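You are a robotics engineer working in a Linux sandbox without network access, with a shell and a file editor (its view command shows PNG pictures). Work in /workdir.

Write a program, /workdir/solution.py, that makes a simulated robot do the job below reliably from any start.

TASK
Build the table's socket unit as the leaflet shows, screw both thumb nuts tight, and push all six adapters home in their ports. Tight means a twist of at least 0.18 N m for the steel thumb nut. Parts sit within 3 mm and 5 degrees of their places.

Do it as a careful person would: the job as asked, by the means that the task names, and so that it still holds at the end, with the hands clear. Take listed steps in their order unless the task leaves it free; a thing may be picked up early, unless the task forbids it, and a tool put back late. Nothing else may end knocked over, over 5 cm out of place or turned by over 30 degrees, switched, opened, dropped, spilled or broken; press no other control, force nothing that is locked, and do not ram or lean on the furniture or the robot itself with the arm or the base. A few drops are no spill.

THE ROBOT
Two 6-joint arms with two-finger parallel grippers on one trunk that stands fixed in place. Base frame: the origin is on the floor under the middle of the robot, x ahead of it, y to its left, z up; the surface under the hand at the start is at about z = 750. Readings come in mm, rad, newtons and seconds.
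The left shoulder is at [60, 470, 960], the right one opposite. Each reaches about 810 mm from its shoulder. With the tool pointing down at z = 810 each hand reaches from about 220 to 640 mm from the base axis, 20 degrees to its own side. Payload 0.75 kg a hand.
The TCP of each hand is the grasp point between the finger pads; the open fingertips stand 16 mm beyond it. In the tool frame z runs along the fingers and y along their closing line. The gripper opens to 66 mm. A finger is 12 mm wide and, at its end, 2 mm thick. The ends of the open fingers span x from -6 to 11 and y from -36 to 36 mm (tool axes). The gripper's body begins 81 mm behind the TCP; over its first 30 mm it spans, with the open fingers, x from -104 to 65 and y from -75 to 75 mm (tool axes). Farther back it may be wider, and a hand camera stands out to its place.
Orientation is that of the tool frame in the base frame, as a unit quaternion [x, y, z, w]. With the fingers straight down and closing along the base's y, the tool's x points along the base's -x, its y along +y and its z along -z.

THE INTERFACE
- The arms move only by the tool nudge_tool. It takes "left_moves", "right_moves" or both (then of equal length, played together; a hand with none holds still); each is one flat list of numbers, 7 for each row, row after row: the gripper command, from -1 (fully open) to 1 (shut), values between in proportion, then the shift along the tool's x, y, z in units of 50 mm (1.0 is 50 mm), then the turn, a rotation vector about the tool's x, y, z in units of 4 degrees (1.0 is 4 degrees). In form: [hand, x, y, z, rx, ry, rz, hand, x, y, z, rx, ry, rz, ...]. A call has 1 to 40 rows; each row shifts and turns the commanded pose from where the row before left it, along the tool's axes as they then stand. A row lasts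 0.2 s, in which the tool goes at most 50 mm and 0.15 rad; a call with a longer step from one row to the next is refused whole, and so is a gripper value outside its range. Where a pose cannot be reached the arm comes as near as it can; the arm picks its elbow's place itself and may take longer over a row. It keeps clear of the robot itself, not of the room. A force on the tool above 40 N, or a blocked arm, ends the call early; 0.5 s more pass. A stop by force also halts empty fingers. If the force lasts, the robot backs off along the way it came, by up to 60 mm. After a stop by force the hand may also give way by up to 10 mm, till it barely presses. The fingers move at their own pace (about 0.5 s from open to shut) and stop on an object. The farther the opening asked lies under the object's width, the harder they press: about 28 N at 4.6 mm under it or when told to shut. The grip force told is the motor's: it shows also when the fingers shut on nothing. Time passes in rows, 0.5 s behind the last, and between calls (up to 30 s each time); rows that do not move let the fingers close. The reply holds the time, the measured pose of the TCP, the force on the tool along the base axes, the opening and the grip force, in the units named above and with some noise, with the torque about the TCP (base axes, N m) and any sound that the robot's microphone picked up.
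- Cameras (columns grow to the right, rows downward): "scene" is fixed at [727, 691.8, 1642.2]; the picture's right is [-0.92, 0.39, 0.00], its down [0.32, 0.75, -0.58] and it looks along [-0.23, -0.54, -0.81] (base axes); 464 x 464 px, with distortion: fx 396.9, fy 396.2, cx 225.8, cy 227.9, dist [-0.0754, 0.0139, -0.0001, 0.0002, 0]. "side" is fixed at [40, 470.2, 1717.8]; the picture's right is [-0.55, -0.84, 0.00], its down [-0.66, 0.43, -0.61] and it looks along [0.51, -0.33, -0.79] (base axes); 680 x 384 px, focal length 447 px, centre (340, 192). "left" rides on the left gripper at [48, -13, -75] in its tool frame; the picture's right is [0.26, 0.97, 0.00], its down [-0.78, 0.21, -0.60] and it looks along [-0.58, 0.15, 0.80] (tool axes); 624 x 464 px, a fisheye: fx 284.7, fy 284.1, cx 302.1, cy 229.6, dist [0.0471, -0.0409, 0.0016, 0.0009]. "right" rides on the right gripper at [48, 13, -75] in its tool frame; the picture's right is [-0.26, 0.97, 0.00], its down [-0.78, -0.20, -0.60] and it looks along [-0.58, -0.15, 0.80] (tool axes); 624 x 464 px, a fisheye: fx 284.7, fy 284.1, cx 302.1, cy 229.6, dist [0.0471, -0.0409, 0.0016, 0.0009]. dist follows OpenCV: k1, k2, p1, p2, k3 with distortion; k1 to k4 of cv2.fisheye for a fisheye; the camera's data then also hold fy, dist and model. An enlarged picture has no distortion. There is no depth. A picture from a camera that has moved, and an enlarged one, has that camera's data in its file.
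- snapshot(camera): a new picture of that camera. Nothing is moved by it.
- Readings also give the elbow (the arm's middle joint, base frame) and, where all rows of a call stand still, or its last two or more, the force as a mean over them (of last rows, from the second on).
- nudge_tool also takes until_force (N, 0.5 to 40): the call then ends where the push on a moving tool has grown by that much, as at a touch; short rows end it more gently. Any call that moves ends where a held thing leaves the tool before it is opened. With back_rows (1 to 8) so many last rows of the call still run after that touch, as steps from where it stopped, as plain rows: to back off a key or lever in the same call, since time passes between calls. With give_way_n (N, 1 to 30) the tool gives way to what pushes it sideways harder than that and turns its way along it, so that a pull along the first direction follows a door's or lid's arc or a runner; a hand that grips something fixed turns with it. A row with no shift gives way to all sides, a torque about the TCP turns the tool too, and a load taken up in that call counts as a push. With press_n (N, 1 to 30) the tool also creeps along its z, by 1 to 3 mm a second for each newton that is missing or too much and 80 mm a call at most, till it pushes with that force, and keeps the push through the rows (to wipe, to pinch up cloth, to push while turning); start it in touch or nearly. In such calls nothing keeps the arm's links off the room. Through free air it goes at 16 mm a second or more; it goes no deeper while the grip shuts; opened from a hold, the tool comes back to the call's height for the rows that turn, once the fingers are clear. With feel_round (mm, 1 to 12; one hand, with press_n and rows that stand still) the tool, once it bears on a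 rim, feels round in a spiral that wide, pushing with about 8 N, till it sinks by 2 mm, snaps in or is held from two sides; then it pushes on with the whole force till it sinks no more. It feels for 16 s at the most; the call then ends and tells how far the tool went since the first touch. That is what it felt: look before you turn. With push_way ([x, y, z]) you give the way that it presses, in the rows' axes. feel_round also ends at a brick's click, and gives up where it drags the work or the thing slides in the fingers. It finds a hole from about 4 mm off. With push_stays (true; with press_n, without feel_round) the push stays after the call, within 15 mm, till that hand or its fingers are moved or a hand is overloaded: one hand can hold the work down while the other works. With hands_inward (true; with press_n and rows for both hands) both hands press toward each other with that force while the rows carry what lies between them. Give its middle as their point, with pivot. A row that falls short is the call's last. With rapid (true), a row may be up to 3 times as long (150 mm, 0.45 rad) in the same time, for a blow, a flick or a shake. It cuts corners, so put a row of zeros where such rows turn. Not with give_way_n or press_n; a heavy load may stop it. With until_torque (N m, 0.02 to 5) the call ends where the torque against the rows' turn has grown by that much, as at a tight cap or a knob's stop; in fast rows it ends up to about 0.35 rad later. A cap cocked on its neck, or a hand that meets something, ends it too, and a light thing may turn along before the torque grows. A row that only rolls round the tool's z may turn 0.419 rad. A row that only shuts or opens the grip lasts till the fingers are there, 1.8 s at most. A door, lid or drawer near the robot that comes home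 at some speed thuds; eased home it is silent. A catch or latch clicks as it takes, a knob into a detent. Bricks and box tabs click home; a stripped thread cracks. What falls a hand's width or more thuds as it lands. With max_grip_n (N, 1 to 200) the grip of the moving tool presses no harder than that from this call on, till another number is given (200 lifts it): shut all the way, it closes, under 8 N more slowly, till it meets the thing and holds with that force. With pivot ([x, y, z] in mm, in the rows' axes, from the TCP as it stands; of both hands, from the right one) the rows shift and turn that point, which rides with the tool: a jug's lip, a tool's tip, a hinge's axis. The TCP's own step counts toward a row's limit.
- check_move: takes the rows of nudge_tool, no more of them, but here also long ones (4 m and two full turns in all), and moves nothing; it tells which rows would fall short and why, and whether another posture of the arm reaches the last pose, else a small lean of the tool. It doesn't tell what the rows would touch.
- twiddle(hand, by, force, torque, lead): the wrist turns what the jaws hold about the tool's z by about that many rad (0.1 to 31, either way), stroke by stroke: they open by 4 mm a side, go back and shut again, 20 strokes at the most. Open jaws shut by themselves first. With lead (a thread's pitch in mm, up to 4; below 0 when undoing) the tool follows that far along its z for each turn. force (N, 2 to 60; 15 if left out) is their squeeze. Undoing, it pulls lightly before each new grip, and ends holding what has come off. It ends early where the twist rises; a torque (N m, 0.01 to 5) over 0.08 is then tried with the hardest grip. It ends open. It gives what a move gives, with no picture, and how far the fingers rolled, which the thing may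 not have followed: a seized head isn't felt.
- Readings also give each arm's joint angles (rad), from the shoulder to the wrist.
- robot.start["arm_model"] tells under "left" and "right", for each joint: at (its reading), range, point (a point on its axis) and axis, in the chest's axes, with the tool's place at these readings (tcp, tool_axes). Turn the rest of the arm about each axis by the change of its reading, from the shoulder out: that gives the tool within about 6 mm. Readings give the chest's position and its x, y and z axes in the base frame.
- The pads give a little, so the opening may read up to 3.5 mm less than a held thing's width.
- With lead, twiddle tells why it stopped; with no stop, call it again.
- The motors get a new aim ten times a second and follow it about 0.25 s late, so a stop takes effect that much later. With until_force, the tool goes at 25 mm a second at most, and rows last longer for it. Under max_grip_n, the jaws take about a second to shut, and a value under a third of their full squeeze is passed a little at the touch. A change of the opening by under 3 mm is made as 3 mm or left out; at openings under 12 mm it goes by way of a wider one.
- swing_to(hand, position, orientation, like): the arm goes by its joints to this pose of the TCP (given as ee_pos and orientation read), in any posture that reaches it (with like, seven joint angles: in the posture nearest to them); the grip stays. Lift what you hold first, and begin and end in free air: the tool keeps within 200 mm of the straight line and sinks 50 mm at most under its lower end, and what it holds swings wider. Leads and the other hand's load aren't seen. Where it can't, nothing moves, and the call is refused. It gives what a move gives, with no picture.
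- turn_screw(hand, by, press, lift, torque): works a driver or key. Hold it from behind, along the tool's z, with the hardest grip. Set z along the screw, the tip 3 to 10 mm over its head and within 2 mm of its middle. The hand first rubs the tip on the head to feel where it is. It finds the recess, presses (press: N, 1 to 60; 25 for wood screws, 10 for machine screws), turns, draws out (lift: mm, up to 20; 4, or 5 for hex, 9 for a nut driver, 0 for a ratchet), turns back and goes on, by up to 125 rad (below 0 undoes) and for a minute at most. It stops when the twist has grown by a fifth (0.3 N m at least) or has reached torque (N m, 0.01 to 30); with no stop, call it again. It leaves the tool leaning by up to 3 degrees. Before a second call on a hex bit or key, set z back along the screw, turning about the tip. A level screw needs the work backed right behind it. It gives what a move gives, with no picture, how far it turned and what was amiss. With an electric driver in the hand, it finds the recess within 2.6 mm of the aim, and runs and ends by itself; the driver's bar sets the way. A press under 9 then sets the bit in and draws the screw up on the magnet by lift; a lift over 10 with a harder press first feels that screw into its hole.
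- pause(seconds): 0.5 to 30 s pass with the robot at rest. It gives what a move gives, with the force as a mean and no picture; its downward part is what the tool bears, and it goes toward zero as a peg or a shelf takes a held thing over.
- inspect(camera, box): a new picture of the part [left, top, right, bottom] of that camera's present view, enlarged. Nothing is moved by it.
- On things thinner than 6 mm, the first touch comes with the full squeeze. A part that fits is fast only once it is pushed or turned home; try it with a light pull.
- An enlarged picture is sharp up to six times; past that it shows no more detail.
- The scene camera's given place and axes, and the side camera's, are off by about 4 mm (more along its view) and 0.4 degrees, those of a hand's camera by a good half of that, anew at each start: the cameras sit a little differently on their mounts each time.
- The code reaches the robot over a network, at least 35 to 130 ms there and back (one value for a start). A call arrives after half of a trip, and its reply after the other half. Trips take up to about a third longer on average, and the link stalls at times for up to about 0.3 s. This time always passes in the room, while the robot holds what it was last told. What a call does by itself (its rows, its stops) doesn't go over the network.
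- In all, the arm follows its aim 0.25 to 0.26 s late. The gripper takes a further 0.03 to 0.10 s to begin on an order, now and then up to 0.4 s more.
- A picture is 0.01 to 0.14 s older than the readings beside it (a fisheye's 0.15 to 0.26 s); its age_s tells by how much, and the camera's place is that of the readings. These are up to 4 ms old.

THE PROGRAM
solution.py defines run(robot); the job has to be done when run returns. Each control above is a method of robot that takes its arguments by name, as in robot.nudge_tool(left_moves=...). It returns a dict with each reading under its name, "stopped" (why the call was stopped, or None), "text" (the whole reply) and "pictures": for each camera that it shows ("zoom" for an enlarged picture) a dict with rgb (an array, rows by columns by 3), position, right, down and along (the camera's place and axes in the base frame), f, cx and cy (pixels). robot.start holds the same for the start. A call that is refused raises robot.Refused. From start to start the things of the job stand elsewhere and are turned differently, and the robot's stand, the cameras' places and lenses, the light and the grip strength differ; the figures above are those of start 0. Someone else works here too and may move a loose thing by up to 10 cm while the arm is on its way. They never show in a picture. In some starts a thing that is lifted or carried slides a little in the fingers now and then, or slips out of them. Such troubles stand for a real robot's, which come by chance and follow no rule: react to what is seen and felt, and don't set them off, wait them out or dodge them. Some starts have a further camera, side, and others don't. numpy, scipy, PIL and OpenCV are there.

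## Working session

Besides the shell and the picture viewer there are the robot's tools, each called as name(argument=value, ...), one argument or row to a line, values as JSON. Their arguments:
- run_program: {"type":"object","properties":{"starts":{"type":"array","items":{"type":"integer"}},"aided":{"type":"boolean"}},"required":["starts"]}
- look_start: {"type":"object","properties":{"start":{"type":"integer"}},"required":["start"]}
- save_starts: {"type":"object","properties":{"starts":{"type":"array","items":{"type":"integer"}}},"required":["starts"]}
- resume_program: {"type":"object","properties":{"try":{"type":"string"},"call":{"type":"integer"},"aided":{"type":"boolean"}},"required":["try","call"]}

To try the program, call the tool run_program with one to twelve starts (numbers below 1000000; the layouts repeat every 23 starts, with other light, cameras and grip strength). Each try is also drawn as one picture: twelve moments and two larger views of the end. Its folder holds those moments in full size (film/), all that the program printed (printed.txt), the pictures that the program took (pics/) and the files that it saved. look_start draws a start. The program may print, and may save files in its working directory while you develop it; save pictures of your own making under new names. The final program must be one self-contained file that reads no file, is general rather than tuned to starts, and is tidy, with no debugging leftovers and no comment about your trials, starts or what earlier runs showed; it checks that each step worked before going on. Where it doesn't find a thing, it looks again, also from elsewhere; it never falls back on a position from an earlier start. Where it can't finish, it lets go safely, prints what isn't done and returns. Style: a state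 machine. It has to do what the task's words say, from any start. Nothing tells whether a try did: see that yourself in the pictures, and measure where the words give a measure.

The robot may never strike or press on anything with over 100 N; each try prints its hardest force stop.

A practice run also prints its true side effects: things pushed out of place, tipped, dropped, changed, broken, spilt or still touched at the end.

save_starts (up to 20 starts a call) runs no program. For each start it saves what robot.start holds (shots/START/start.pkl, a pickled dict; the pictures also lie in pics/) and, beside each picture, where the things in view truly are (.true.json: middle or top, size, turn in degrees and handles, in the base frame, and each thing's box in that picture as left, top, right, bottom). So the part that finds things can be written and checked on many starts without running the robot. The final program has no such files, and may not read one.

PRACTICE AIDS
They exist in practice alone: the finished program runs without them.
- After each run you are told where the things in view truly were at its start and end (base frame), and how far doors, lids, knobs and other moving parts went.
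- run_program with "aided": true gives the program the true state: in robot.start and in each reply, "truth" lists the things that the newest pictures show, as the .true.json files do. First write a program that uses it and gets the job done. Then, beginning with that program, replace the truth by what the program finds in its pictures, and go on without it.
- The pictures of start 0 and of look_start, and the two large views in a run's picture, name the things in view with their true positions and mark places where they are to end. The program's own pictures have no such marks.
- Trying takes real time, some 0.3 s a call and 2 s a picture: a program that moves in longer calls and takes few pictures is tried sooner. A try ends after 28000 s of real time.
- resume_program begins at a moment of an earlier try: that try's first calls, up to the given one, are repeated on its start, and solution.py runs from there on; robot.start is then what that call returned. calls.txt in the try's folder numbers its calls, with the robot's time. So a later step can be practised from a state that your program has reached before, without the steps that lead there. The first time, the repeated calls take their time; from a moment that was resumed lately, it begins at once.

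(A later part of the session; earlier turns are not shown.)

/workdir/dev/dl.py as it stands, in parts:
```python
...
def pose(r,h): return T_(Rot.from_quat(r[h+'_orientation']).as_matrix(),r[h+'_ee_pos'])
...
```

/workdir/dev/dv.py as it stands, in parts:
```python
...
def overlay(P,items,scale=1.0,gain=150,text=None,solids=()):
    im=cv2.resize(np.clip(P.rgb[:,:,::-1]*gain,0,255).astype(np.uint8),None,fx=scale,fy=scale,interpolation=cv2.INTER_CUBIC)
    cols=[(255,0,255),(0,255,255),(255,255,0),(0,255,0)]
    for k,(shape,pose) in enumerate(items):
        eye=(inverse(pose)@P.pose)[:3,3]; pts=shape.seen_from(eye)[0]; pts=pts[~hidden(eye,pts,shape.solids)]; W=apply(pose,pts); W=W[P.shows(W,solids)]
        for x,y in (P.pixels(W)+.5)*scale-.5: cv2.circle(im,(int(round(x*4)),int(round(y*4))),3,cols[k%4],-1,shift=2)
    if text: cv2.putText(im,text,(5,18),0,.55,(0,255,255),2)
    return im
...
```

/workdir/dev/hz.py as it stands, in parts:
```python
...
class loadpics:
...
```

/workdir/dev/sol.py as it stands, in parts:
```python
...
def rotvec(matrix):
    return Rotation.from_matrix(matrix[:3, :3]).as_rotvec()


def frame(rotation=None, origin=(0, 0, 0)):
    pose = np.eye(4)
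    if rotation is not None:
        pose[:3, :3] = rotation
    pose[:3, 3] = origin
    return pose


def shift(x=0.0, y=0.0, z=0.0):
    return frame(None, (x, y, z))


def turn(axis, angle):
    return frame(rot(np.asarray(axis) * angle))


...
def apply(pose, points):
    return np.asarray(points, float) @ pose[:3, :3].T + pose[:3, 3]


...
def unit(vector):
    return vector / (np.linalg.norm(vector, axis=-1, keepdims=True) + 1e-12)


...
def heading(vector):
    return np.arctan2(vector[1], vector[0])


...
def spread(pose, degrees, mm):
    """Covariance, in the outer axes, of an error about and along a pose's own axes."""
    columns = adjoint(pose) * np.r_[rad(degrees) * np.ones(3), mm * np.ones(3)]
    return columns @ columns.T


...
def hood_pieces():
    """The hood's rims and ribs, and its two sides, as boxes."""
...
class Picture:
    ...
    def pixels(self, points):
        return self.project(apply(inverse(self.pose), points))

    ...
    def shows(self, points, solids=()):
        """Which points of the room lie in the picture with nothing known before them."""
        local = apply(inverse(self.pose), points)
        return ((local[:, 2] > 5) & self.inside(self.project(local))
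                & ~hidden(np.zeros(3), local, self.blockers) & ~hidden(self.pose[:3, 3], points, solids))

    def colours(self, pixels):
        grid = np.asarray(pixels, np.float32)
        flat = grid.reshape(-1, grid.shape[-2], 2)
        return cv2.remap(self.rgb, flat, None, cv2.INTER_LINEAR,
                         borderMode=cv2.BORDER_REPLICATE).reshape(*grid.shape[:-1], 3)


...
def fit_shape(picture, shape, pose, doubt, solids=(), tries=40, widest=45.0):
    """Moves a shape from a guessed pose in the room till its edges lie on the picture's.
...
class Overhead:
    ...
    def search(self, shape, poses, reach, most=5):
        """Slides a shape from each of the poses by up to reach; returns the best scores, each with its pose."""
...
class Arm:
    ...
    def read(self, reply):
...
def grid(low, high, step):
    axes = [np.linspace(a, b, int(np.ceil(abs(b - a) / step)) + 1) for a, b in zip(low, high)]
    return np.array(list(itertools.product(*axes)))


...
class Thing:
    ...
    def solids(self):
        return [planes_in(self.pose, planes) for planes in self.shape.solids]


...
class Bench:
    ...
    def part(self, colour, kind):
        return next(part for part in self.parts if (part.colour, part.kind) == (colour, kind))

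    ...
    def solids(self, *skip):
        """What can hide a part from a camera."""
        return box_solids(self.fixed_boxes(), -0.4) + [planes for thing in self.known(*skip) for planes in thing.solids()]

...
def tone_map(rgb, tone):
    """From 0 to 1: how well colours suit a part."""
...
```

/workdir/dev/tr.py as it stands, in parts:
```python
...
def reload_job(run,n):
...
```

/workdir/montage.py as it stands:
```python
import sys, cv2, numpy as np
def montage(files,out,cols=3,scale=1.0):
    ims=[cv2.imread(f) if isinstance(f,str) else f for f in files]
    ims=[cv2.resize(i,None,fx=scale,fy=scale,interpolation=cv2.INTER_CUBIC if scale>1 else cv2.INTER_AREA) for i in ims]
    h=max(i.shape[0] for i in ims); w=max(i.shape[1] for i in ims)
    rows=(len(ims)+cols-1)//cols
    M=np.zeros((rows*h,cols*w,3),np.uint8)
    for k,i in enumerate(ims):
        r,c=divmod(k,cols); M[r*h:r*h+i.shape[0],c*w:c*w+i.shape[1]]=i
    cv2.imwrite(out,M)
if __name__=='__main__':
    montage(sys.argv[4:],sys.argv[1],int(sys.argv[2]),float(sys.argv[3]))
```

```bash
cd /workdir/dev && cat h1.py sq.py; grep -n "def keep" -A14 hz.py; grep -n "def loadpics" -A8 hz.py
```

```text
"refit hood pictures of runs; error along/across/up against truth"
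from tr import *
import re
from dv import overlay
from montage import montage
out=[]; ims=[]; show=[a for a in sys.argv[2:]]
for d in sorted(glob.glob(f'/workdir/runs/{sys.argv[1]}*')):
    run=d.split('/')[-1]; lines=open(d+'/log.txt').read().split('\n'); L=None; ck=None; n=0; state=''; last=None
    cks=sorted(int(os.path.basename(f)[:4]) for f in glob.glob(d+'/ck/*.pkl'))
    sh=np.array([float(x) for x in re.search(r'R shift \[([^\]]*)\]','\n'.join(lines)).group(1).split()]); cnt=0
    for l in lines:
        m=re.search(r'\[(\d+)\] ([A-Z_]+) ?(.*)',l)
        if m: n=int(m.group(1)); state=m.group(2); what=m.group(3); cnt=0
        m=re.search(r'#(\d+) (load|grey hood) sup ([\d.]+).*TRUE socket hood \[([^\]]*)\]',l)
        if not m or state not in('TAKE','INSERT','CHECK') or 'hood' not in what: continue
        cnt+=1
        if cnt>2: continue
        if L is None: L=loadpics(run)
        P=L[int(m.group(1))]; job=reload_job(run,max(c for c in cks if c<=n)); b=job.hands; part=b.part('grey','hood'); part.shape=hood_shape()
        T=np.array([float(x) for x in m.group(4).split(',')])+sh; old=P.fits[0][1]; e0=apply(old,part.middle)-T; errs=[]
        for dy in (-3,3):
            g=moved(old,(0,-e0[1]+dy,0))
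            if m.group(2)=='load':
                P.arm.load=part; P.arm.load_in_view=inverse(P.pose)@g; part.pose=None; f=b.fit_load(P)
            else: f=b.fit_part(P,part,[part.turned(g,Z,rad(a)) for a in (0,-2,2)],14)
            errs.append(apply(f.pose,part.middle)-T)
        print(run[-2:],m.group(1),state[:3],m.group(2)[:4],what.split()[3] if len(what.split())>3 else '','old',e0.round(1),m.group(3),'new',errs[0].round(1),'%.1f'%errs[1][1],'%.2f'%f.support,f.count)
        if f'{run[-2:]}:{m.group(1)}' in show: ims.append(overlay(P,[(part.shape,f.pose)]))
if ims: montage(ims,'/workdir/v/m.png',2,1.2)
"sq.py cols scale RUN:idx,idx ... montage across runs"
from hz import *
from dv import overlay
from montage import montage
ims=[]
for a in sys.argv[3:]:
    run,idx=a.split(':'); L=loadpics(run)
    for i in map(int,idx.split(',')):
        im=overlay(L[i],getattr(L[i],'fits',[])); cv2.putText(im,f'{run[-7:]} {i} {L[i].tag}',(5,24),0,0.8,(0,255,255),2); ims.append(im)
montage(ims,'/workdir/v/m.png',int(sys.argv[1]),float(sys.argv[2]))
53:def keep(P,tag=''):
54-    "store a picture compactly"
55-    import copy; Q=copy.copy(P); Q.rgb=np.clip(P.rgb*P.table_colour,0,255).round().astype(np.uint8); Q.tag=tag; Q.__dict__.pop('hues',None); Q.arm=copy.copy(getattr(P,'arm',None)); Q.arm.camera=None; G.setdefault('pics',[]).append(Q)
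56-class loadpics:
57-    def __init__(s,run):
58-        s.L=pickle.load(open(glob.glob(f'/workdir/runs/{run}*/pics.pkl')[0],'rb')); s.SH={p.name:p.shape for p in all_parts()}; s.SH['housing']=housing_shape()
59-    def __len__(s): return len(s.L)
60-    def __getitem__(s,i):
61-        import copy; Q=copy.copy(s.L[i])
62-        if Q.rgb.ndim<3: Q.rgb=cv2.imdecode(Q.rgb,1)
63-        Q.fits=[(s.SH.get(a,a) if isinstance(a,str) else a,b) for a,b in getattr(Q,'fits',[])]
64-        Q.raw=Q.rgb; Q.rgb=Q.rgb.astype(np.float32)/Q.table_colour
65-        return Q
66-def sight(rig,arm,box,tag=''):
67-    P=rig.picture(arm,box); C=rig.calibration
```

```bash
cd /workdir/dev && cat > h2.py <<'EOF'
"features of hood recognitions"
from tr import *
import re
rows=[]
top=np.concatenate([grid(np.r_[np.add(lo,2)[:2],HOOD_TOP],np.r_[np.maximum(np.subtract(hi,2),np.add(lo,2))[:2],HOOD_TOP],10) for lo,hi in hood_pieces()])
for d in sorted(glob.glob('/workdir/runs/038*')+glob.glob('/workdir/runs/032*')):
    run=d.split('/')[-1]; lines=open(d+'/log.txt').read().split('\n'); L=None
    for i,l in enumerate(lines):
        if 'identify grey' not in l: continue
        m=re.search(r'#(\d+) grey hood sup ([\d.]+) n (\d+)',lines[i-1])
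        if not m or float(m.group(2))<0.62: continue
        if L is None: L=loadpics(run)
        P=L[int(m.group(1))]; pose=P.fits[-1][1]; pts=apply(pose,top); sh=P.shows(pts,[])
        c=P.colours(P.pixels(pts)[None])[0][sh]; v=c.mean(1)
        rows.append((run,int(m.group(1)),float(m.group(2)),int(m.group(3)),pose[:3,3].round(),np.degrees(heading(pose[:3,0])),sh.mean(),tone_map(c,'grey').mean(),np.median(v),np.percentile(v,90)-np.percentile(v,10),'hood' in l.split('->')[1]))
pickle.dump(rows,open('/tmp/hoodrows.pkl','wb'))
for r in rows: print(r[0][-3:],r[1],r[2],r[3],r[4],'%.0f sh %.2f tone %.2f v %.2f spread %.2f'%r[5:10],'Y' if r[10] else '')
EOF
python3 h2.py > /tmp/h2.txt; wc -l /tmp/h2.txt; sort -k3,3n /tmp/h2.txt | awk '{print}' | sed 's/\. / /g; s/  */ /g' | awk 'NR%2==0' | head -130
```

```text
0 /tmp/h2.txtTraceback (most recent call last):
  File "/workdir/dev/h2.py", line 15, in <module>
    rows.append((run,int(m.group(1)),float(m.group(2)),int(m.group(3)),pose[:3,3].round(),np.degrees(heading(pose[:3,0])),sh.mean(),tone_map(c,'grey').mean(),np.median(v),np.percentile(v,90)-np.percentile(v,10),'hood' in l.split('->')[1]))
                                                                                                                                    ~~~~~~~~^^^^^^^^^^
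  File "/workdir/dev/sol.py", line 1844, in tone_map
    hue, depth = hue_and_depth(rgb)
                 ~~~~~~~~~~~~~^^^^^
  File "/workdir/dev/sol.py", line 481, in hue_and_depth
    hsv = cv2.cvtColor(np.ascontiguousarray(rgb, np.float32).reshape(1, -1, 3), cv2.COLOR_RGB2HSV)[0]
          ~~~~~~~~~~~~^^^^^^^^^^^^^^^^^^^^^^^^^^^^^^^^^^^^^^^^^^^^^^^^^^^^^^^^^^^^^^^^^^^^^^^^^^^^
cv2.error: OpenCV(4.12.0) /io/opencv/modules/imgproc/src/color.cpp:199: error: (-215:Assertion failed) !_src.empty() in function 'cvtColor'
```

```bash
cd /workdir/dev && sed -i 's/^        c=P.colours(P.pixels(pts)\[None\])\[0\]\[sh\]; v=c.mean(1)/        if not sh.any(): continue\n&/' h2.py && python3 h2.py > /tmp/h2.txt; wc -l /tmp/h2.txt; sort -k3,3n /tmp/h2.txt | sed 's/\. / /g; s/  */ /g' | awk '$3>0.69' | awk 'NR%2==0' | head -110
```

```text
302 /tmp/h2.txt
125 151 0.7 422 [ 563 -489 737.] 180 sh 0.89 tone 0.00 v 0.84 spread 0.32 
125 302 0.7 299 [411 34 756.] -90 sh 0.96 tone 0.83 v 0.38 spread 0.84 
125 369 0.7 370 [ 541 -537 770.] -1 sh 0.97 tone 0.22 v 0.65 spread 0.32 
125 450 0.7 72 [ 879 -569 746.] -47 sh 0.21 tone 1.00 v 0.03 spread 0.03 
125 190 0.71 214 [535 -14 738.] 90 sh 0.96 tone 0.64 v 0.46 spread 0.64 
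125 247 0.71 122 [403 102 742.] -90 sh 1.00 tone 0.87 v 0.29 spread 0.43 
125 473 0.71 164 [ 154 -198 757.] -90 sh 0.80 tone 1.00 v 0.24 spread 0.13 
125 16 0.72 273 [510 -89 773.] -90 sh 0.86 tone 0.75 v 0.46 spread 0.44 
125 266 0.72 65 [ 869 -556 749.] -46 sh 0.19 tone 0.98 v 0.03 spread 0.02 
125 322 0.72 360 [404 52 742.] 91 sh 1.00 tone 0.95 v 0.30 spread 0.19 
125 418 0.72 152 [404 51 742.] -89 sh 0.92 tone 0.98 v 0.25 spread 0.22 
125 228 0.73 168 [ 620 -482 759.] 180 sh 0.94 tone 0.40 v 0.60 spread 0.54 
125 451 0.73 215 [ 540 -524 766.] -0 sh 0.78 tone 0.10 v 0.73 spread 0.32 
125 137 0.74 459 [412 66 759.] -90 sh 0.98 tone 0.98 v 0.35 spread 0.09 
125 433 0.74 263 [413 66 761.] -90 sh 0.89 tone 0.97 v 0.33 spread 0.07 
125 500 0.74 62 [532 18 749.] -86 sh 0.96 tone 0.70 v 0.43 spread 0.57 
125 199 0.75 253 [418 63 769.] 90 sh 0.55 tone 0.99 v 0.28 spread 0.07 
125 403 0.75 120 [410 250 737.] -97 sh 0.72 tone 0.24 v 0.79 spread 0.53 
125 488 0.75 293 [410 66 752.] -90 sh 0.76 tone 0.99 v 0.29 spread 0.10 
125 181 0.76 326 [401 90 739.] 90 sh 0.82 tone 0.95 v 0.27 spread 0.17 
125 305 0.76 299 [409 66 751.] -90 sh 0.75 tone 1.00 v 0.28 spread 0.12 
125 426 0.76 269 [408 60 747.] 92 sh 1.00 tone 0.97 v 0.28 spread 0.23 
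128 17 0.76 22 [686 495 744.] -145 sh 0.04 tone 1.00 v 0.08 spread 0.08 
125 149 0.77 117 [516 -66 746.] 90 sh 1.00 tone 0.53 v 0.53 spread 0.74 
125 252 0.77 262 [413 65 760.] -90 sh 0.89 tone 0.97 v 0.32 spread 0.07 
125 449 0.77 127 [ 515 -120 743.] 90 sh 1.00 tone 0.44 v 0.58 spread 0.62 
125 215 0.78 441 [414 65 762.] -90 sh 1.00 tone 0.95 v 0.31 spread 0.12 
125 331 0.78 198 [413 66 762.] -90 sh 0.69 tone 0.94 v 0.30 spread 0.08 
125 408 0.78 93 [ 515 -122 742.] 90 sh 1.00 tone 0.51 v 0.54 spread 0.70 
105 16 0.79 53 [ 255 -509 750.] -134 sh 0.13 tone 0.95 v 0.34 spread 0.24 
125 177 0.79 293 [413 65 760.] -90 sh 1.00 tone 0.97 v 0.32 spread 0.12 
125 213 0.79 137 [416 -64 763.] 90 sh 0.40 tone 1.00 v 0.21 spread 0.16 
125 218 0.79 203 [402 84 739.] -91 sh 1.00 tone 0.99 v 0.25 spread 0.16 
125 392 0.79 378 [411 67 759.] -90 sh 1.00 tone 0.96 v 0.34 spread 0.20 
125 398 0.79 435 [414 66 761.] -90 sh 1.00 tone 0.95 v 0.32 spread 0.13 
125 434 0.79 257 [409 65 751.] -89 sh 0.88 tone 0.99 v 0.32 spread 0.11 
125 178 0.8 285 [413 65 760.] -90 sh 1.00 tone 0.97 v 0.32 spread 0.12 
125 342 0.8 499 [416 66 760.] -90 sh 0.97 tone 0.97 v 0.29 spread 0.12 
124 18 0.81 193 [616 -98 753.] -90 sh 0.80 tone 0.92 v 0.43 spread 0.31 
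125 159 0.81 175 [418 67 764.] -90 sh 0.61 tone 0.95 v 0.30 spread 0.11 
125 175 0.81 492 [411 65 757.] -90 sh 1.00 tone 0.97 v 0.35 spread 0.15 
125 378 0.81 175 [418 68 765.] -90 sh 0.62 tone 0.95 v 0.30 spread 0.11 
125 438 0.81 436 [414 66 761.] -90 sh 1.00 tone 0.96 v 0.30 spread 0.08 
125 511 0.81 143 [414 66 758.] -90 sh 0.70 tone 0.95 v 0.30 spread 0.09 
125 254 0.82 443 [414 66 762.] -90 sh 1.00 tone 0.96 v 0.30 spread 0.08 
125 256 0.82 459 [414 66 762.] -90 sh 1.00 tone 0.96 v 0.32 spread 0.08 
125 319 0.82 49 [530 -20 751.] -95 sh 1.00 tone 0.64 v 0.47 spread 0.58 
125 415 0.82 440 [409 65 753.] -90 sh 0.92 tone 0.97 v 0.34 spread 0.14 
125 485 0.82 190 [410 66 754.] -90 sh 0.95 tone 0.97 v 0.41 spread 0.13 
126 19 0.82 122 [506 -19 750.] 90 sh 1.00 tone 0.71 v 0.41 spread 0.47 
125 130 0.83 262 [411 66 758.] -90 sh 1.00 tone 0.98 v 0.34 spread 0.13 
125 173 0.83 387 [411 65 757.] -90 sh 1.00 tone 0.97 v 0.33 spread 0.15 
125 301 0.83 189 [410 66 755.] -90 sh 0.96 tone 0.97 v 0.40 spread 0.14 
125 357 0.83 273 [415 67 764.] -90 sh 0.75 tone 0.97 v 0.31 spread 0.08 
125 412 0.83 284 [418 71 764.] -91 sh 1.00 tone 0.98 v 0.30 spread 0.12 
128 131 0.83 281 [317 -95 748.] -88 sh 1.00 tone 0.96 v 0.43 spread 0.14 
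129 29 0.83 102 [674 100 750.] -90 sh 0.61 tone 0.94 v 0.39 spread 0.17 
125 131 0.84 286 [411 66 758.] -90 sh 1.00 tone 0.98 v 0.34 spread 0.13 
125 150 0.84 134 [505 -18 748.] -90 sh 0.96 tone 0.58 v 0.51 spread 0.88 
125 298 0.84 321 [410 66 760.] -89 sh 1.00 tone 0.98 v 0.38 spread 0.13 
125 482 0.84 441 [410 65 759.] -89 sh 1.00 tone 0.98 v 0.40 spread 0.14 
110 30 0.85 65 [516 -17 746.] 88 sh 1.00 tone 0.74 v 0.43 spread 0.35 
125 174 0.85 287 [411 65 756.] -90 sh 1.00 tone 0.98 v 0.34 spread 0.15 
125 339 0.85 23 [532 630 752.] 61 sh 0.01 tone 1.00 v 0.30 spread 0.02 
125 519 0.85 343 [404 50 739.] -89 sh 1.00 tone 0.99 v 0.32 spread 0.13 
105 42 0.86 403 [611 15 749.] -88 sh 1.00 tone 0.62 v 0.47 spread 0.27 Y
110 18 0.86 131 [620 28 749.] -90 sh 0.49 tone 0.46 v 0.54 spread 0.08 
125 350 0.86 311 [414 68 761.] -90 sh 1.00 tone 0.99 v 0.32 spread 0.08 Y
125 385 0.86 301 [414 65 760.] -90 sh 1.00 tone 0.98 v 0.29 spread 0.14 Y
125 523 0.86 334 [411 66 757.] -90 sh 1.00 tone 0.97 v 0.35 spread 0.13 Y
128 134 0.86 439 [317 -95 749.] -88 sh 1.00 tone 1.00 v 0.36 spread 0.15 Y
129 18 0.86 77 [566 89 753.] -90 sh 0.27 tone 0.67 v 0.44 spread 0.60 
107 16 0.87 244 [602 -63 749.] -90 sh 1.00 tone 0.89 v 0.47 spread 0.08 Y
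120 19 0.87 65 [517 12 746.] -91 sh 0.99 tone 0.58 v 0.48 spread 0.72 
125 308 0.87 63 [511 24 750.] -90 sh 1.00 tone 0.54 v 0.53 spread 0.88 
110 38 0.88 253 [621 29 749.] -89 sh 0.60 tone 0.98 v 0.45 spread 0.06 Y
117 51 0.88 299 [613 101 750.] -88 sh 0.86 tone 0.64 v 0.51 spread 0.15 Y
125 197 0.88 20 [ 472 -374 748.] 2 sh 0.54 tone 0.15 v 0.92 spread 0.47 
126 32 0.88 257 [628 4 749.] -90 sh 0.86 tone 1.00 v 0.39 spread 0.11 Y
106 61 0.89 429 [680 104 749.] -90 sh 0.96 tone 0.82 v 0.48 spread 0.14 Y
114 43 0.89 338 [617 -0 750.] -90 sh 1.00 tone 0.98 v 0.44 spread 0.07 Y
120 20 0.89 19 [704 524 751.] -144 sh 0.09 tone 1.00 v 0.14 spread 0.10 
111 25 0.9 423 [614 5 750.] -90 sh 1.00 tone 0.64 v 0.49 spread 0.20 Y
122 17 0.9 156 [615 0 751.] -91 sh 0.57 tone 0.81 v 0.49 spread 0.10 Y
111 45 0.91 419 [615 5 748.] -90 sh 0.92 tone 0.90 v 0.43 spread 0.17 Y
120 129 0.91 323 [445 14 752.] -89 sh 1.00 tone 0.69 v 0.46 spread 0.26 Y
112 23 0.92 437 [625 -53 750.] -89 sh 1.00 tone 0.61 v 0.52 spread 0.19 Y
123 32 0.92 294 [618 5 749.] -88 sh 1.00 tone 0.61 v 0.48 spread 0.27 Y
104 51 0.93 411 [614 103 750.] -86 sh 0.96 tone 0.92 v 0.41 spread 0.16 Y
110 31 0.93 40 [ 552 -520 747.] 95 sh 0.11 tone 0.81 v 0.33 spread 0.46 
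114 17 0.93 314 [619 -0 749.] -91 sh 1.00 tone 1.00 v 0.44 spread 0.06 Y
119 22 0.93 290 [665 -79 749.] -90 sh 0.93 tone 0.51 v 0.55 spread 0.25 Y
121 23 0.93 394 [609 -3 749.] -90 sh 1.00 tone 0.57 v 0.49 spread 0.29 Y
126 41 0.93 435 [628 6 750.] -90 sh 0.95 tone 0.66 v 0.49 spread 0.22 Y
128 45 0.93 360 [612 16 749.] -88 sh 1.00 tone 0.63 v 0.52 spread 0.18 Y
109 32 0.94 298 [618 18 749.] -89 sh 0.90 tone 0.84 v 0.45 spread 0.15 Y
104 17 0.95 319 [611 104 749.] -86 sh 1.00 tone 1.00 v 0.39 spread 0.06 Y
118 37 0.95 352 [613 -11 748.] -87 sh 1.00 tone 1.00 v 0.39 spread 0.08 Y
125 17 0.95 115 [515 -14 738.] 90 sh 1.00 tone 0.75 v 0.38 spread 0.47 
128 29 0.95 197 [613 16 749.] -88 sh 0.85 tone 0.90 v 0.44 spread 0.14 Y
108 30 0.96 392 [620 1 750.] -90 sh 1.00 tone 0.66 v 0.46 spread 0.24 Y
123 46 0.96 439 [618 5 749.] -88 sh 0.94 tone 0.87 v 0.41 spread 0.21 Y
125 28 0.96 356 [627 7 749.] -90 sh 1.00 tone 0.90 v 0.41 spread 0.16 Y
125 495 0.96 32 [ 332 -537 751.] -153 sh 0.13 tone 0.79 v 0.35 spread 0.43 
125 416 0.97 54 [527 -25 752.] -90 sh 0.91 tone 0.32 v 0.71 spread 0.97 
```

```bash
cd /workdir/dev && cat > h3.py <<'EOF'
from tr import *
from dv import overlay
from montage import montage
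run='038_start125'; L=loadpics(run); job=reload_job(run,374); b=job.hands; part=b.part('grey','hood'); ims=[]
for a in b.arms: a.load=None
for i in (130,136,137,143,175,215,519,218):
    P=L[i]; pose=P.fits[-1][1]; out=[]
    for k in range(3):
        mid=apply(pose,part.middle); d=spread(shift(*mid)@frame(pose[:3,:3]),(6,3,1),3.0); ray=np.r_[0,0,0,8*unit(mid-P.pose[:3,3])]
        f=fit_shape(P,part.shape,pose,d+np.outer(ray,ray),b.solids(part),tries=40); pose=f.pose
        out.append('%.2f'%f.support)
    print(i,out,f.count,apply(pose,part.middle).round(),np.degrees(rotvec(turn(Z,np.pi/2)@pose)).round(1))
    ims.append(overlay(P,[(part.shape,pose)]))
montage(ims[2:4]+[L[137].raw,L[215].raw],'/workdir/v/m.png',2,1.2)
EOF
python3 h3.py; grep -n "def spread" -A8 ../src/10*
```

```text
130 ['0.91', '0.92', '0.92'] 261 [412.  66. 768.] [15.7 -0.   0.4]
136 ['0.93', '0.94', '0.94'] 359 [413.  65. 768.] [16.3 -0.   0.2]
137 ['0.69', '0.89', '0.89'] 507 [412.  65. 768.] [16.   0.2  0.2]
143 ['0.87', '0.87', '0.87'] 305 [413.  65. 769.] [11.   0.7  0.1]
175 ['0.87', '0.88', '0.88'] 496 [413.  65. 768.] [15.1  0.2  0.3]
215 ['0.81', '0.62', '0.93'] 482 [413.  65. 768.] [15.9 -0.1  0.3]
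519 ['0.81', '0.95', '0.95'] 340 [412.  65. 767.] [15.9  0.2  0.3]
218 ['0.82', '0.92', '0.92'] 226 [412.  64. 767.] [15.9 -0.2  0.4]
87:def spread(pose, degrees, mm):
88-    """Covariance, in the outer axes, of an error about and along a pose's own axes."""
89-    columns = adjoint(pose) * np.r_[rad(degrees) * np.ones(3), mm * np.ones(3)]
90-    return columns @ columns.T
91-
92-
93-def carried(pose, covariance):
94-    columns = adjoint(pose)
95-    return columns @ covariance @ columns.T
```

View /workdir/v/m.png

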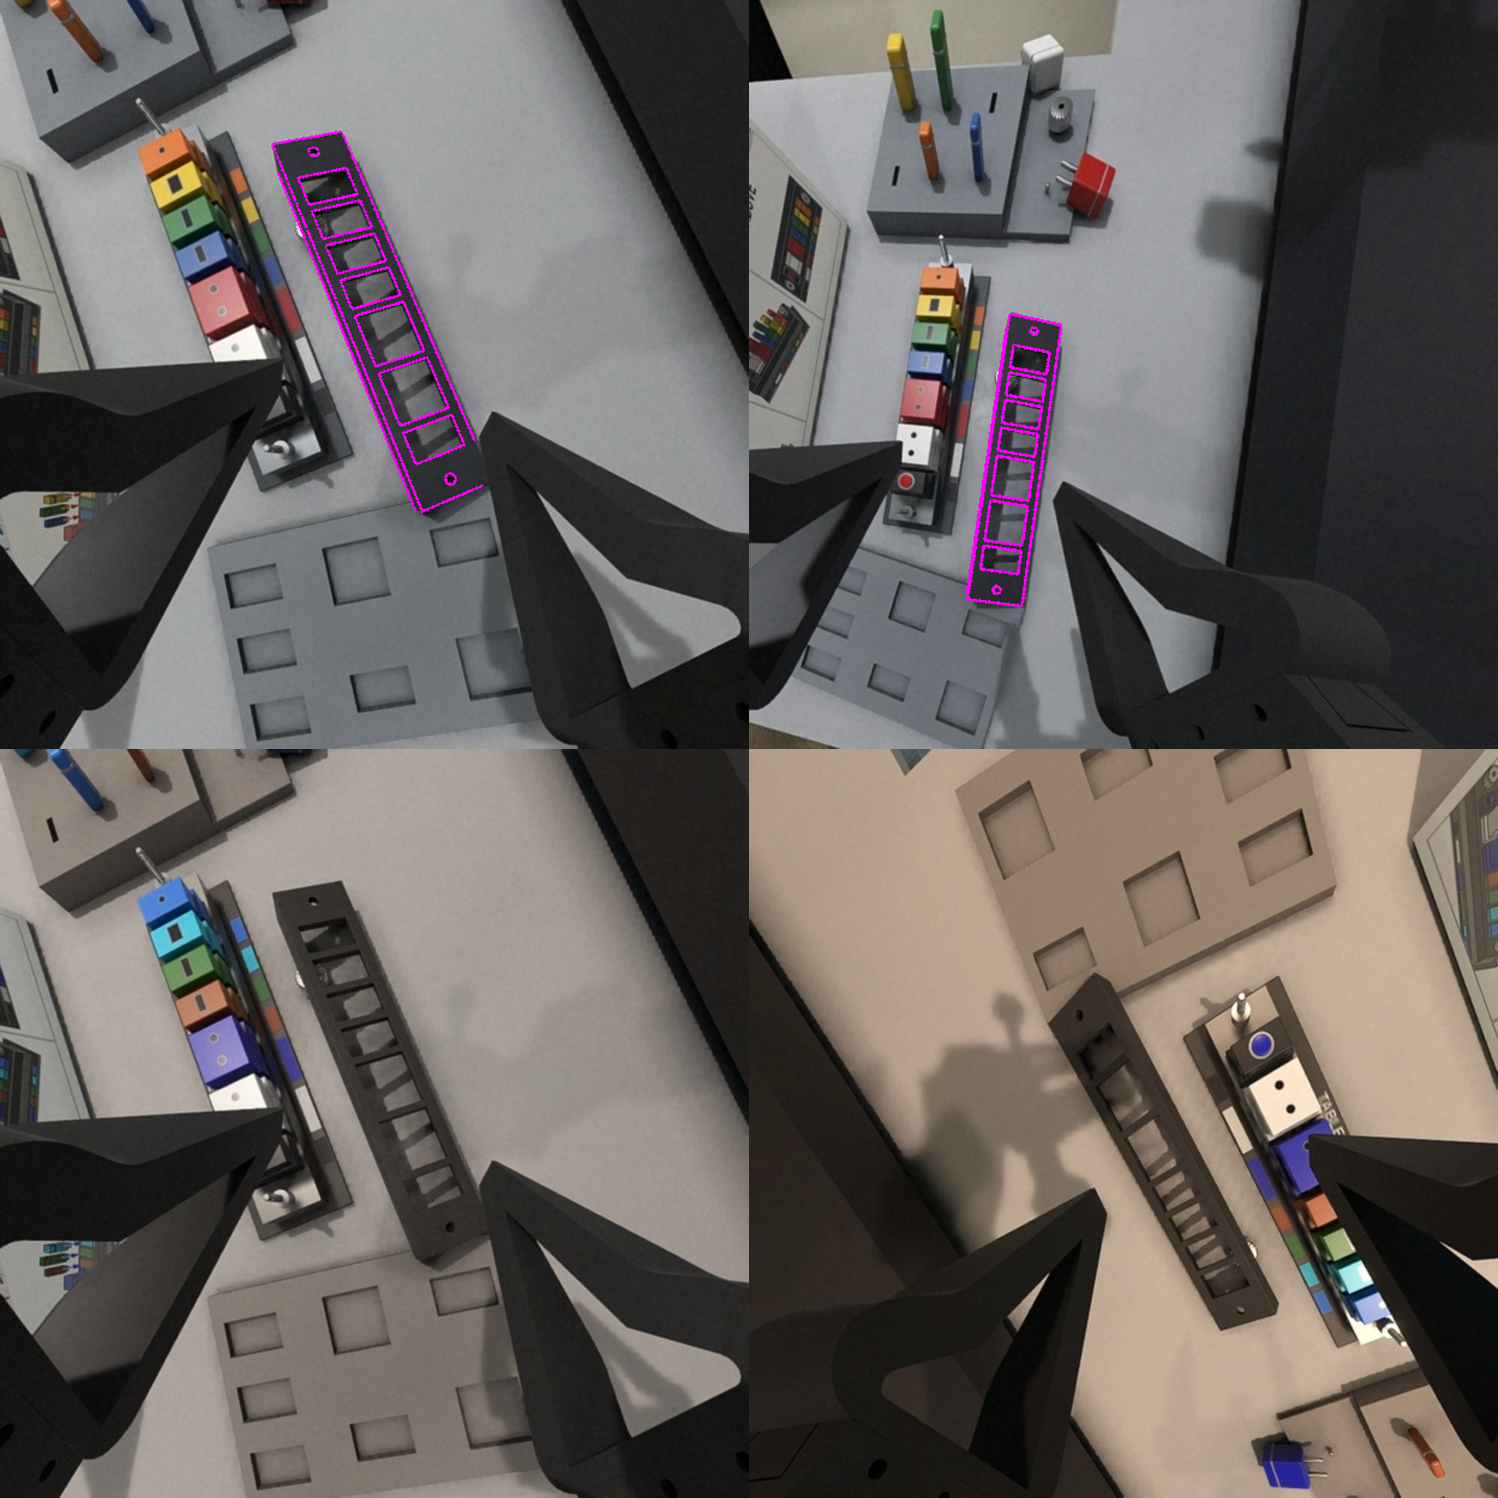

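```bash
cd /workdir/dev && grep -n "def toward" -A5 ../src/10*; grep -n "LABEL_\|^BAYS\|^MODULE_\|^HOOD_\|^RIM\|^STUD" ../src/20* | head -20; sed -n '/^def module_shape/,/^def hood_pieces/p' ../src/20*| head -90; sed -n 1,52p hz.py
```

```text
60:def toward(point, eye, z):
61-    """Where the way from a point to an eye has the height z."""
62-    return point + (eye - point) * (z - point[2]) / (eye[2] - point[2])
63-
64-
65-def angle_between(a, b):
128:BAYS = {"black": -110.7, "white": -70.8, "red": -21.9, "blue": 18.0, "green": 48.9, "yellow": 79.8,
130:MODULE_WIDTH = {colour: 45.0 if colour in ("white", "red") else 27.0 for colour in BAYS}
132:LABEL_Y, LABEL_Z = -38.15, 3.6
144:            shape.mark(x, LABEL_Y, half - 1.93, 5.1, LABEL_Z, "light" if colour == "white" else colour)
153:MODULE_DEPTH, SHOULDER, MODULE_TOP, HEAD_DEPTH = 45.0, 30.0, 42.0, 39.0
213:HOOD_X, HOOD_Y, HOOD_TOP, HOOD_ROOF, HOOD_RIM = 156.6, 29.5, 20.7, 4.5, 9.0
def module_shape(colour):
    shape, x, y = Shape(1.5), MODULE_WIDTH[colour] / 2, MODULE_DEPTH / 2
    shape.block((-x, -y, 0), (x, y, SHOULDER), tint_of(colour), 1.8)
    shape.block((2 - x, -HEAD_DEPTH / 2, SHOULDER - 2), (x - 2, HEAD_DEPTH / 2, MODULE_TOP), tint_of(colour), 1.8, False)
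    if colour in PORTS:
        shape.mark(0, 0, *PORTS[colour], MODULE_TOP)
    elif colour == "orange":
        shape.ring(0, 0, MODULE_TOP, 2.25, "dark")
    elif colour == "black":
        shape.ring(0, 0, MODULE_TOP + 0.3, 9.1, count=24)
        shape.ring(0, 0, MODULE_TOP + 2.2, 6.9, "red", 24)
    else:
        for side in (-1, 1):
            shape.ring(side * PIN_X, 0, MODULE_TOP, 2.9, "dark", 16)
    return shape.done()


# A plug's axes: origin in the middle of the face that meets the module, z up its body.
Plug = namedtuple("Plug", "width depth height tip")
PLUGS = {"white": Plug(36, 22, 42, 19), "red": Plug(36, 22, 42, 19), "blue": Plug(18, 9, 40, 9),
         "green": Plug(21, 11, 50, 9), "yellow": Plug(19, 17, 40, 13), "orange": Plug(16, 12, 36, 14)}
CHARGERS = ("white", "red")


def plug_shape(colour):
    shape, (width, depth, height, tip) = Shape(1.3), PLUGS[colour]
    shape.block((-width / 2, -depth / 2, 0), (width / 2, depth / 2, height), tint_of(colour), 3.0)
    shape.band(width + 0.3, depth + 0.3, 0.74 * height - 0.85, 0.74 * height + 0.85, 3.0, tint_of(colour))
    if colour in CHARGERS:
        for side in (-1, 1):
            shape.rod(side * PIN_X, 0, 2.5 - tip, -1, 1.9)
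    return shape.done()


# A thumb nut's axes: origin in the middle of its hub's underside, z up through the head.
NUT_RADIUS, NUT_HEIGHT, HUB_RADIUS, HUB_HEIGHT, BORE = 13.0, 16.0, 7.8, 4.5, 3.35


def nut_shape():
    shape = Shape(1.2)
    shape.rod(0, 0, HUB_HEIGHT + 1.5, NUT_HEIGHT - 1.5, NUT_RADIUS - 0.2)
    shape.rod(0, 0, 0.5, HUB_HEIGHT - 0.5, HUB_RADIUS)
    shape.ring(0, 0, NUT_HEIGHT, BORE, "dark", 32)
    shape.ring(0, 0, NUT_HEIGHT, NUT_RADIUS - 0.85, count=44, flat=False)
    shape.ring(0, 0, HUB_HEIGHT + 0.4, NUT_RADIUS - 0.5, count=28, face=-Z, flat=False)
    shape.ring(0, 0, 0, HUB_RADIUS, count=20, face=-Z, flat=False)
    shape.boxes.append((np.array([-12.0, -12.0, 0.0]), np.array([12.0, 12.0, NUT_HEIGHT])))
    return shape.done()


# The hood's axes: like the housing's, with the origin at the level of its lower edges.
HOOD_X, HOOD_Y, HOOD_TOP, HOOD_ROOF, HOOD_RIM = 156.6, 29.5, 20.7, 4.5, 9.0


def hood_pieces():
"""dev harness: logs calls, keeps truth, checkpoints"""
import sys,pickle,time,os,glob; sys.path.insert(0,'/workdir'); sys.path.insert(0,'/workdir/dev')
from sol import *
import sol
np.set_printoptions(suppress=True,linewidth=170,precision=2)
def fp(T): return f"{T[:3,3].round(1)} r{np.degrees(rotvec(T)).round(2)}"
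class Spy:
    def __init__(s,robot,n=0):
        s._r=robot; s.start=robot.start; s.Refused=robot.Refused; s.n=n; s.log=[]; s.truth={}; s.last=robot.start; s._note(robot.start)
    def _note(s,r):
        t=r.get('truth')
        if t:
            s.raw=t
            th=t['things'] if isinstance(t,dict) and 'things' in t else t
            if isinstance(th,dict): th=[x for v in th.values() for x in (v['things'] if isinstance(v,dict) else v)]
            s.things=th
    def __getattr__(s,name):
        if name.startswith('_') or name in('raw','things'): raise AttributeError(name)
        def f(**kw):
            s.n+=1; r=getattr(s._r,name)(**kw); s.last=r; s._note(r)
            s.log.append((s.n,name,kw,{k:v for k,v in r.items() if k!='pictures'})); return r
        return f
    def __getstate__(s): return {'n':s.n}
    def __setstate__(s,d): s.__dict__.update(d)
def checkpoint(spy,obj,tag=''):
    os.makedirs('ck',exist_ok=True); pickle.dump(obj,open(f'ck/{spy.n:04d}.pkl','wb')); print(f'[ck {spy.n} t={spy.last.get("time_s")} {tag}]')
def restore(robot,run,n):
    obj=pickle.load(open(f'/workdir/runs/{run}/ck/{n:04d}.pkl','rb')); return obj,Spy(robot,n)
def travel(rig,arm,goal,obst,balls=None,rest=1):
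    q=arm.joints_for(goal) if goal.shape==(4,4) else goal
    if not arm.aim_known: rig.sync(arm)
    st=route(arm,arm.joints,q,obst,hand_balls(arm.opening) if balls is None else balls)
    rig.follow(arm,[x for a,b in zip(st,st[1:]) for x in rig.sweep(arm,a,b)],rest)
def view(arm,target,dist,yaw,tilt,up=0.12):
    R=hand_pointing(rad(yaw),rad(tilt))@arm.mount; way=unit(R[:3,2]-up*R[:3,1])
    return frame(R[:3,:3],np.asarray(target)-dist*way)@inverse(arm.mount)
def zoombox(cx,cy,half): return [cx-half,cy-half,cx+half,cy+half]
import traceback,contextlib
HS=housing_shape()
def logged(fn):
    def run(robot):
        with open('log.txt','w',buffering=1) as f, contextlib.redirect_stdout(f):
            t=time.time(); G.clear()
            try: fn(robot)
            except Exception: traceback.print_exc(file=f); G['crash']=1
            finally:
                if 'spy' in G: pickle.dump(G['spy'].log,open('log.pkl','wb'))
                if 'pics' in G: pickle.dump(G['pics'],open('pics.pkl','wb'))
                print('real %.0f s'%(time.time()-t))
        if 'crash' in G: print('CRASH')
    return run
G={}
```

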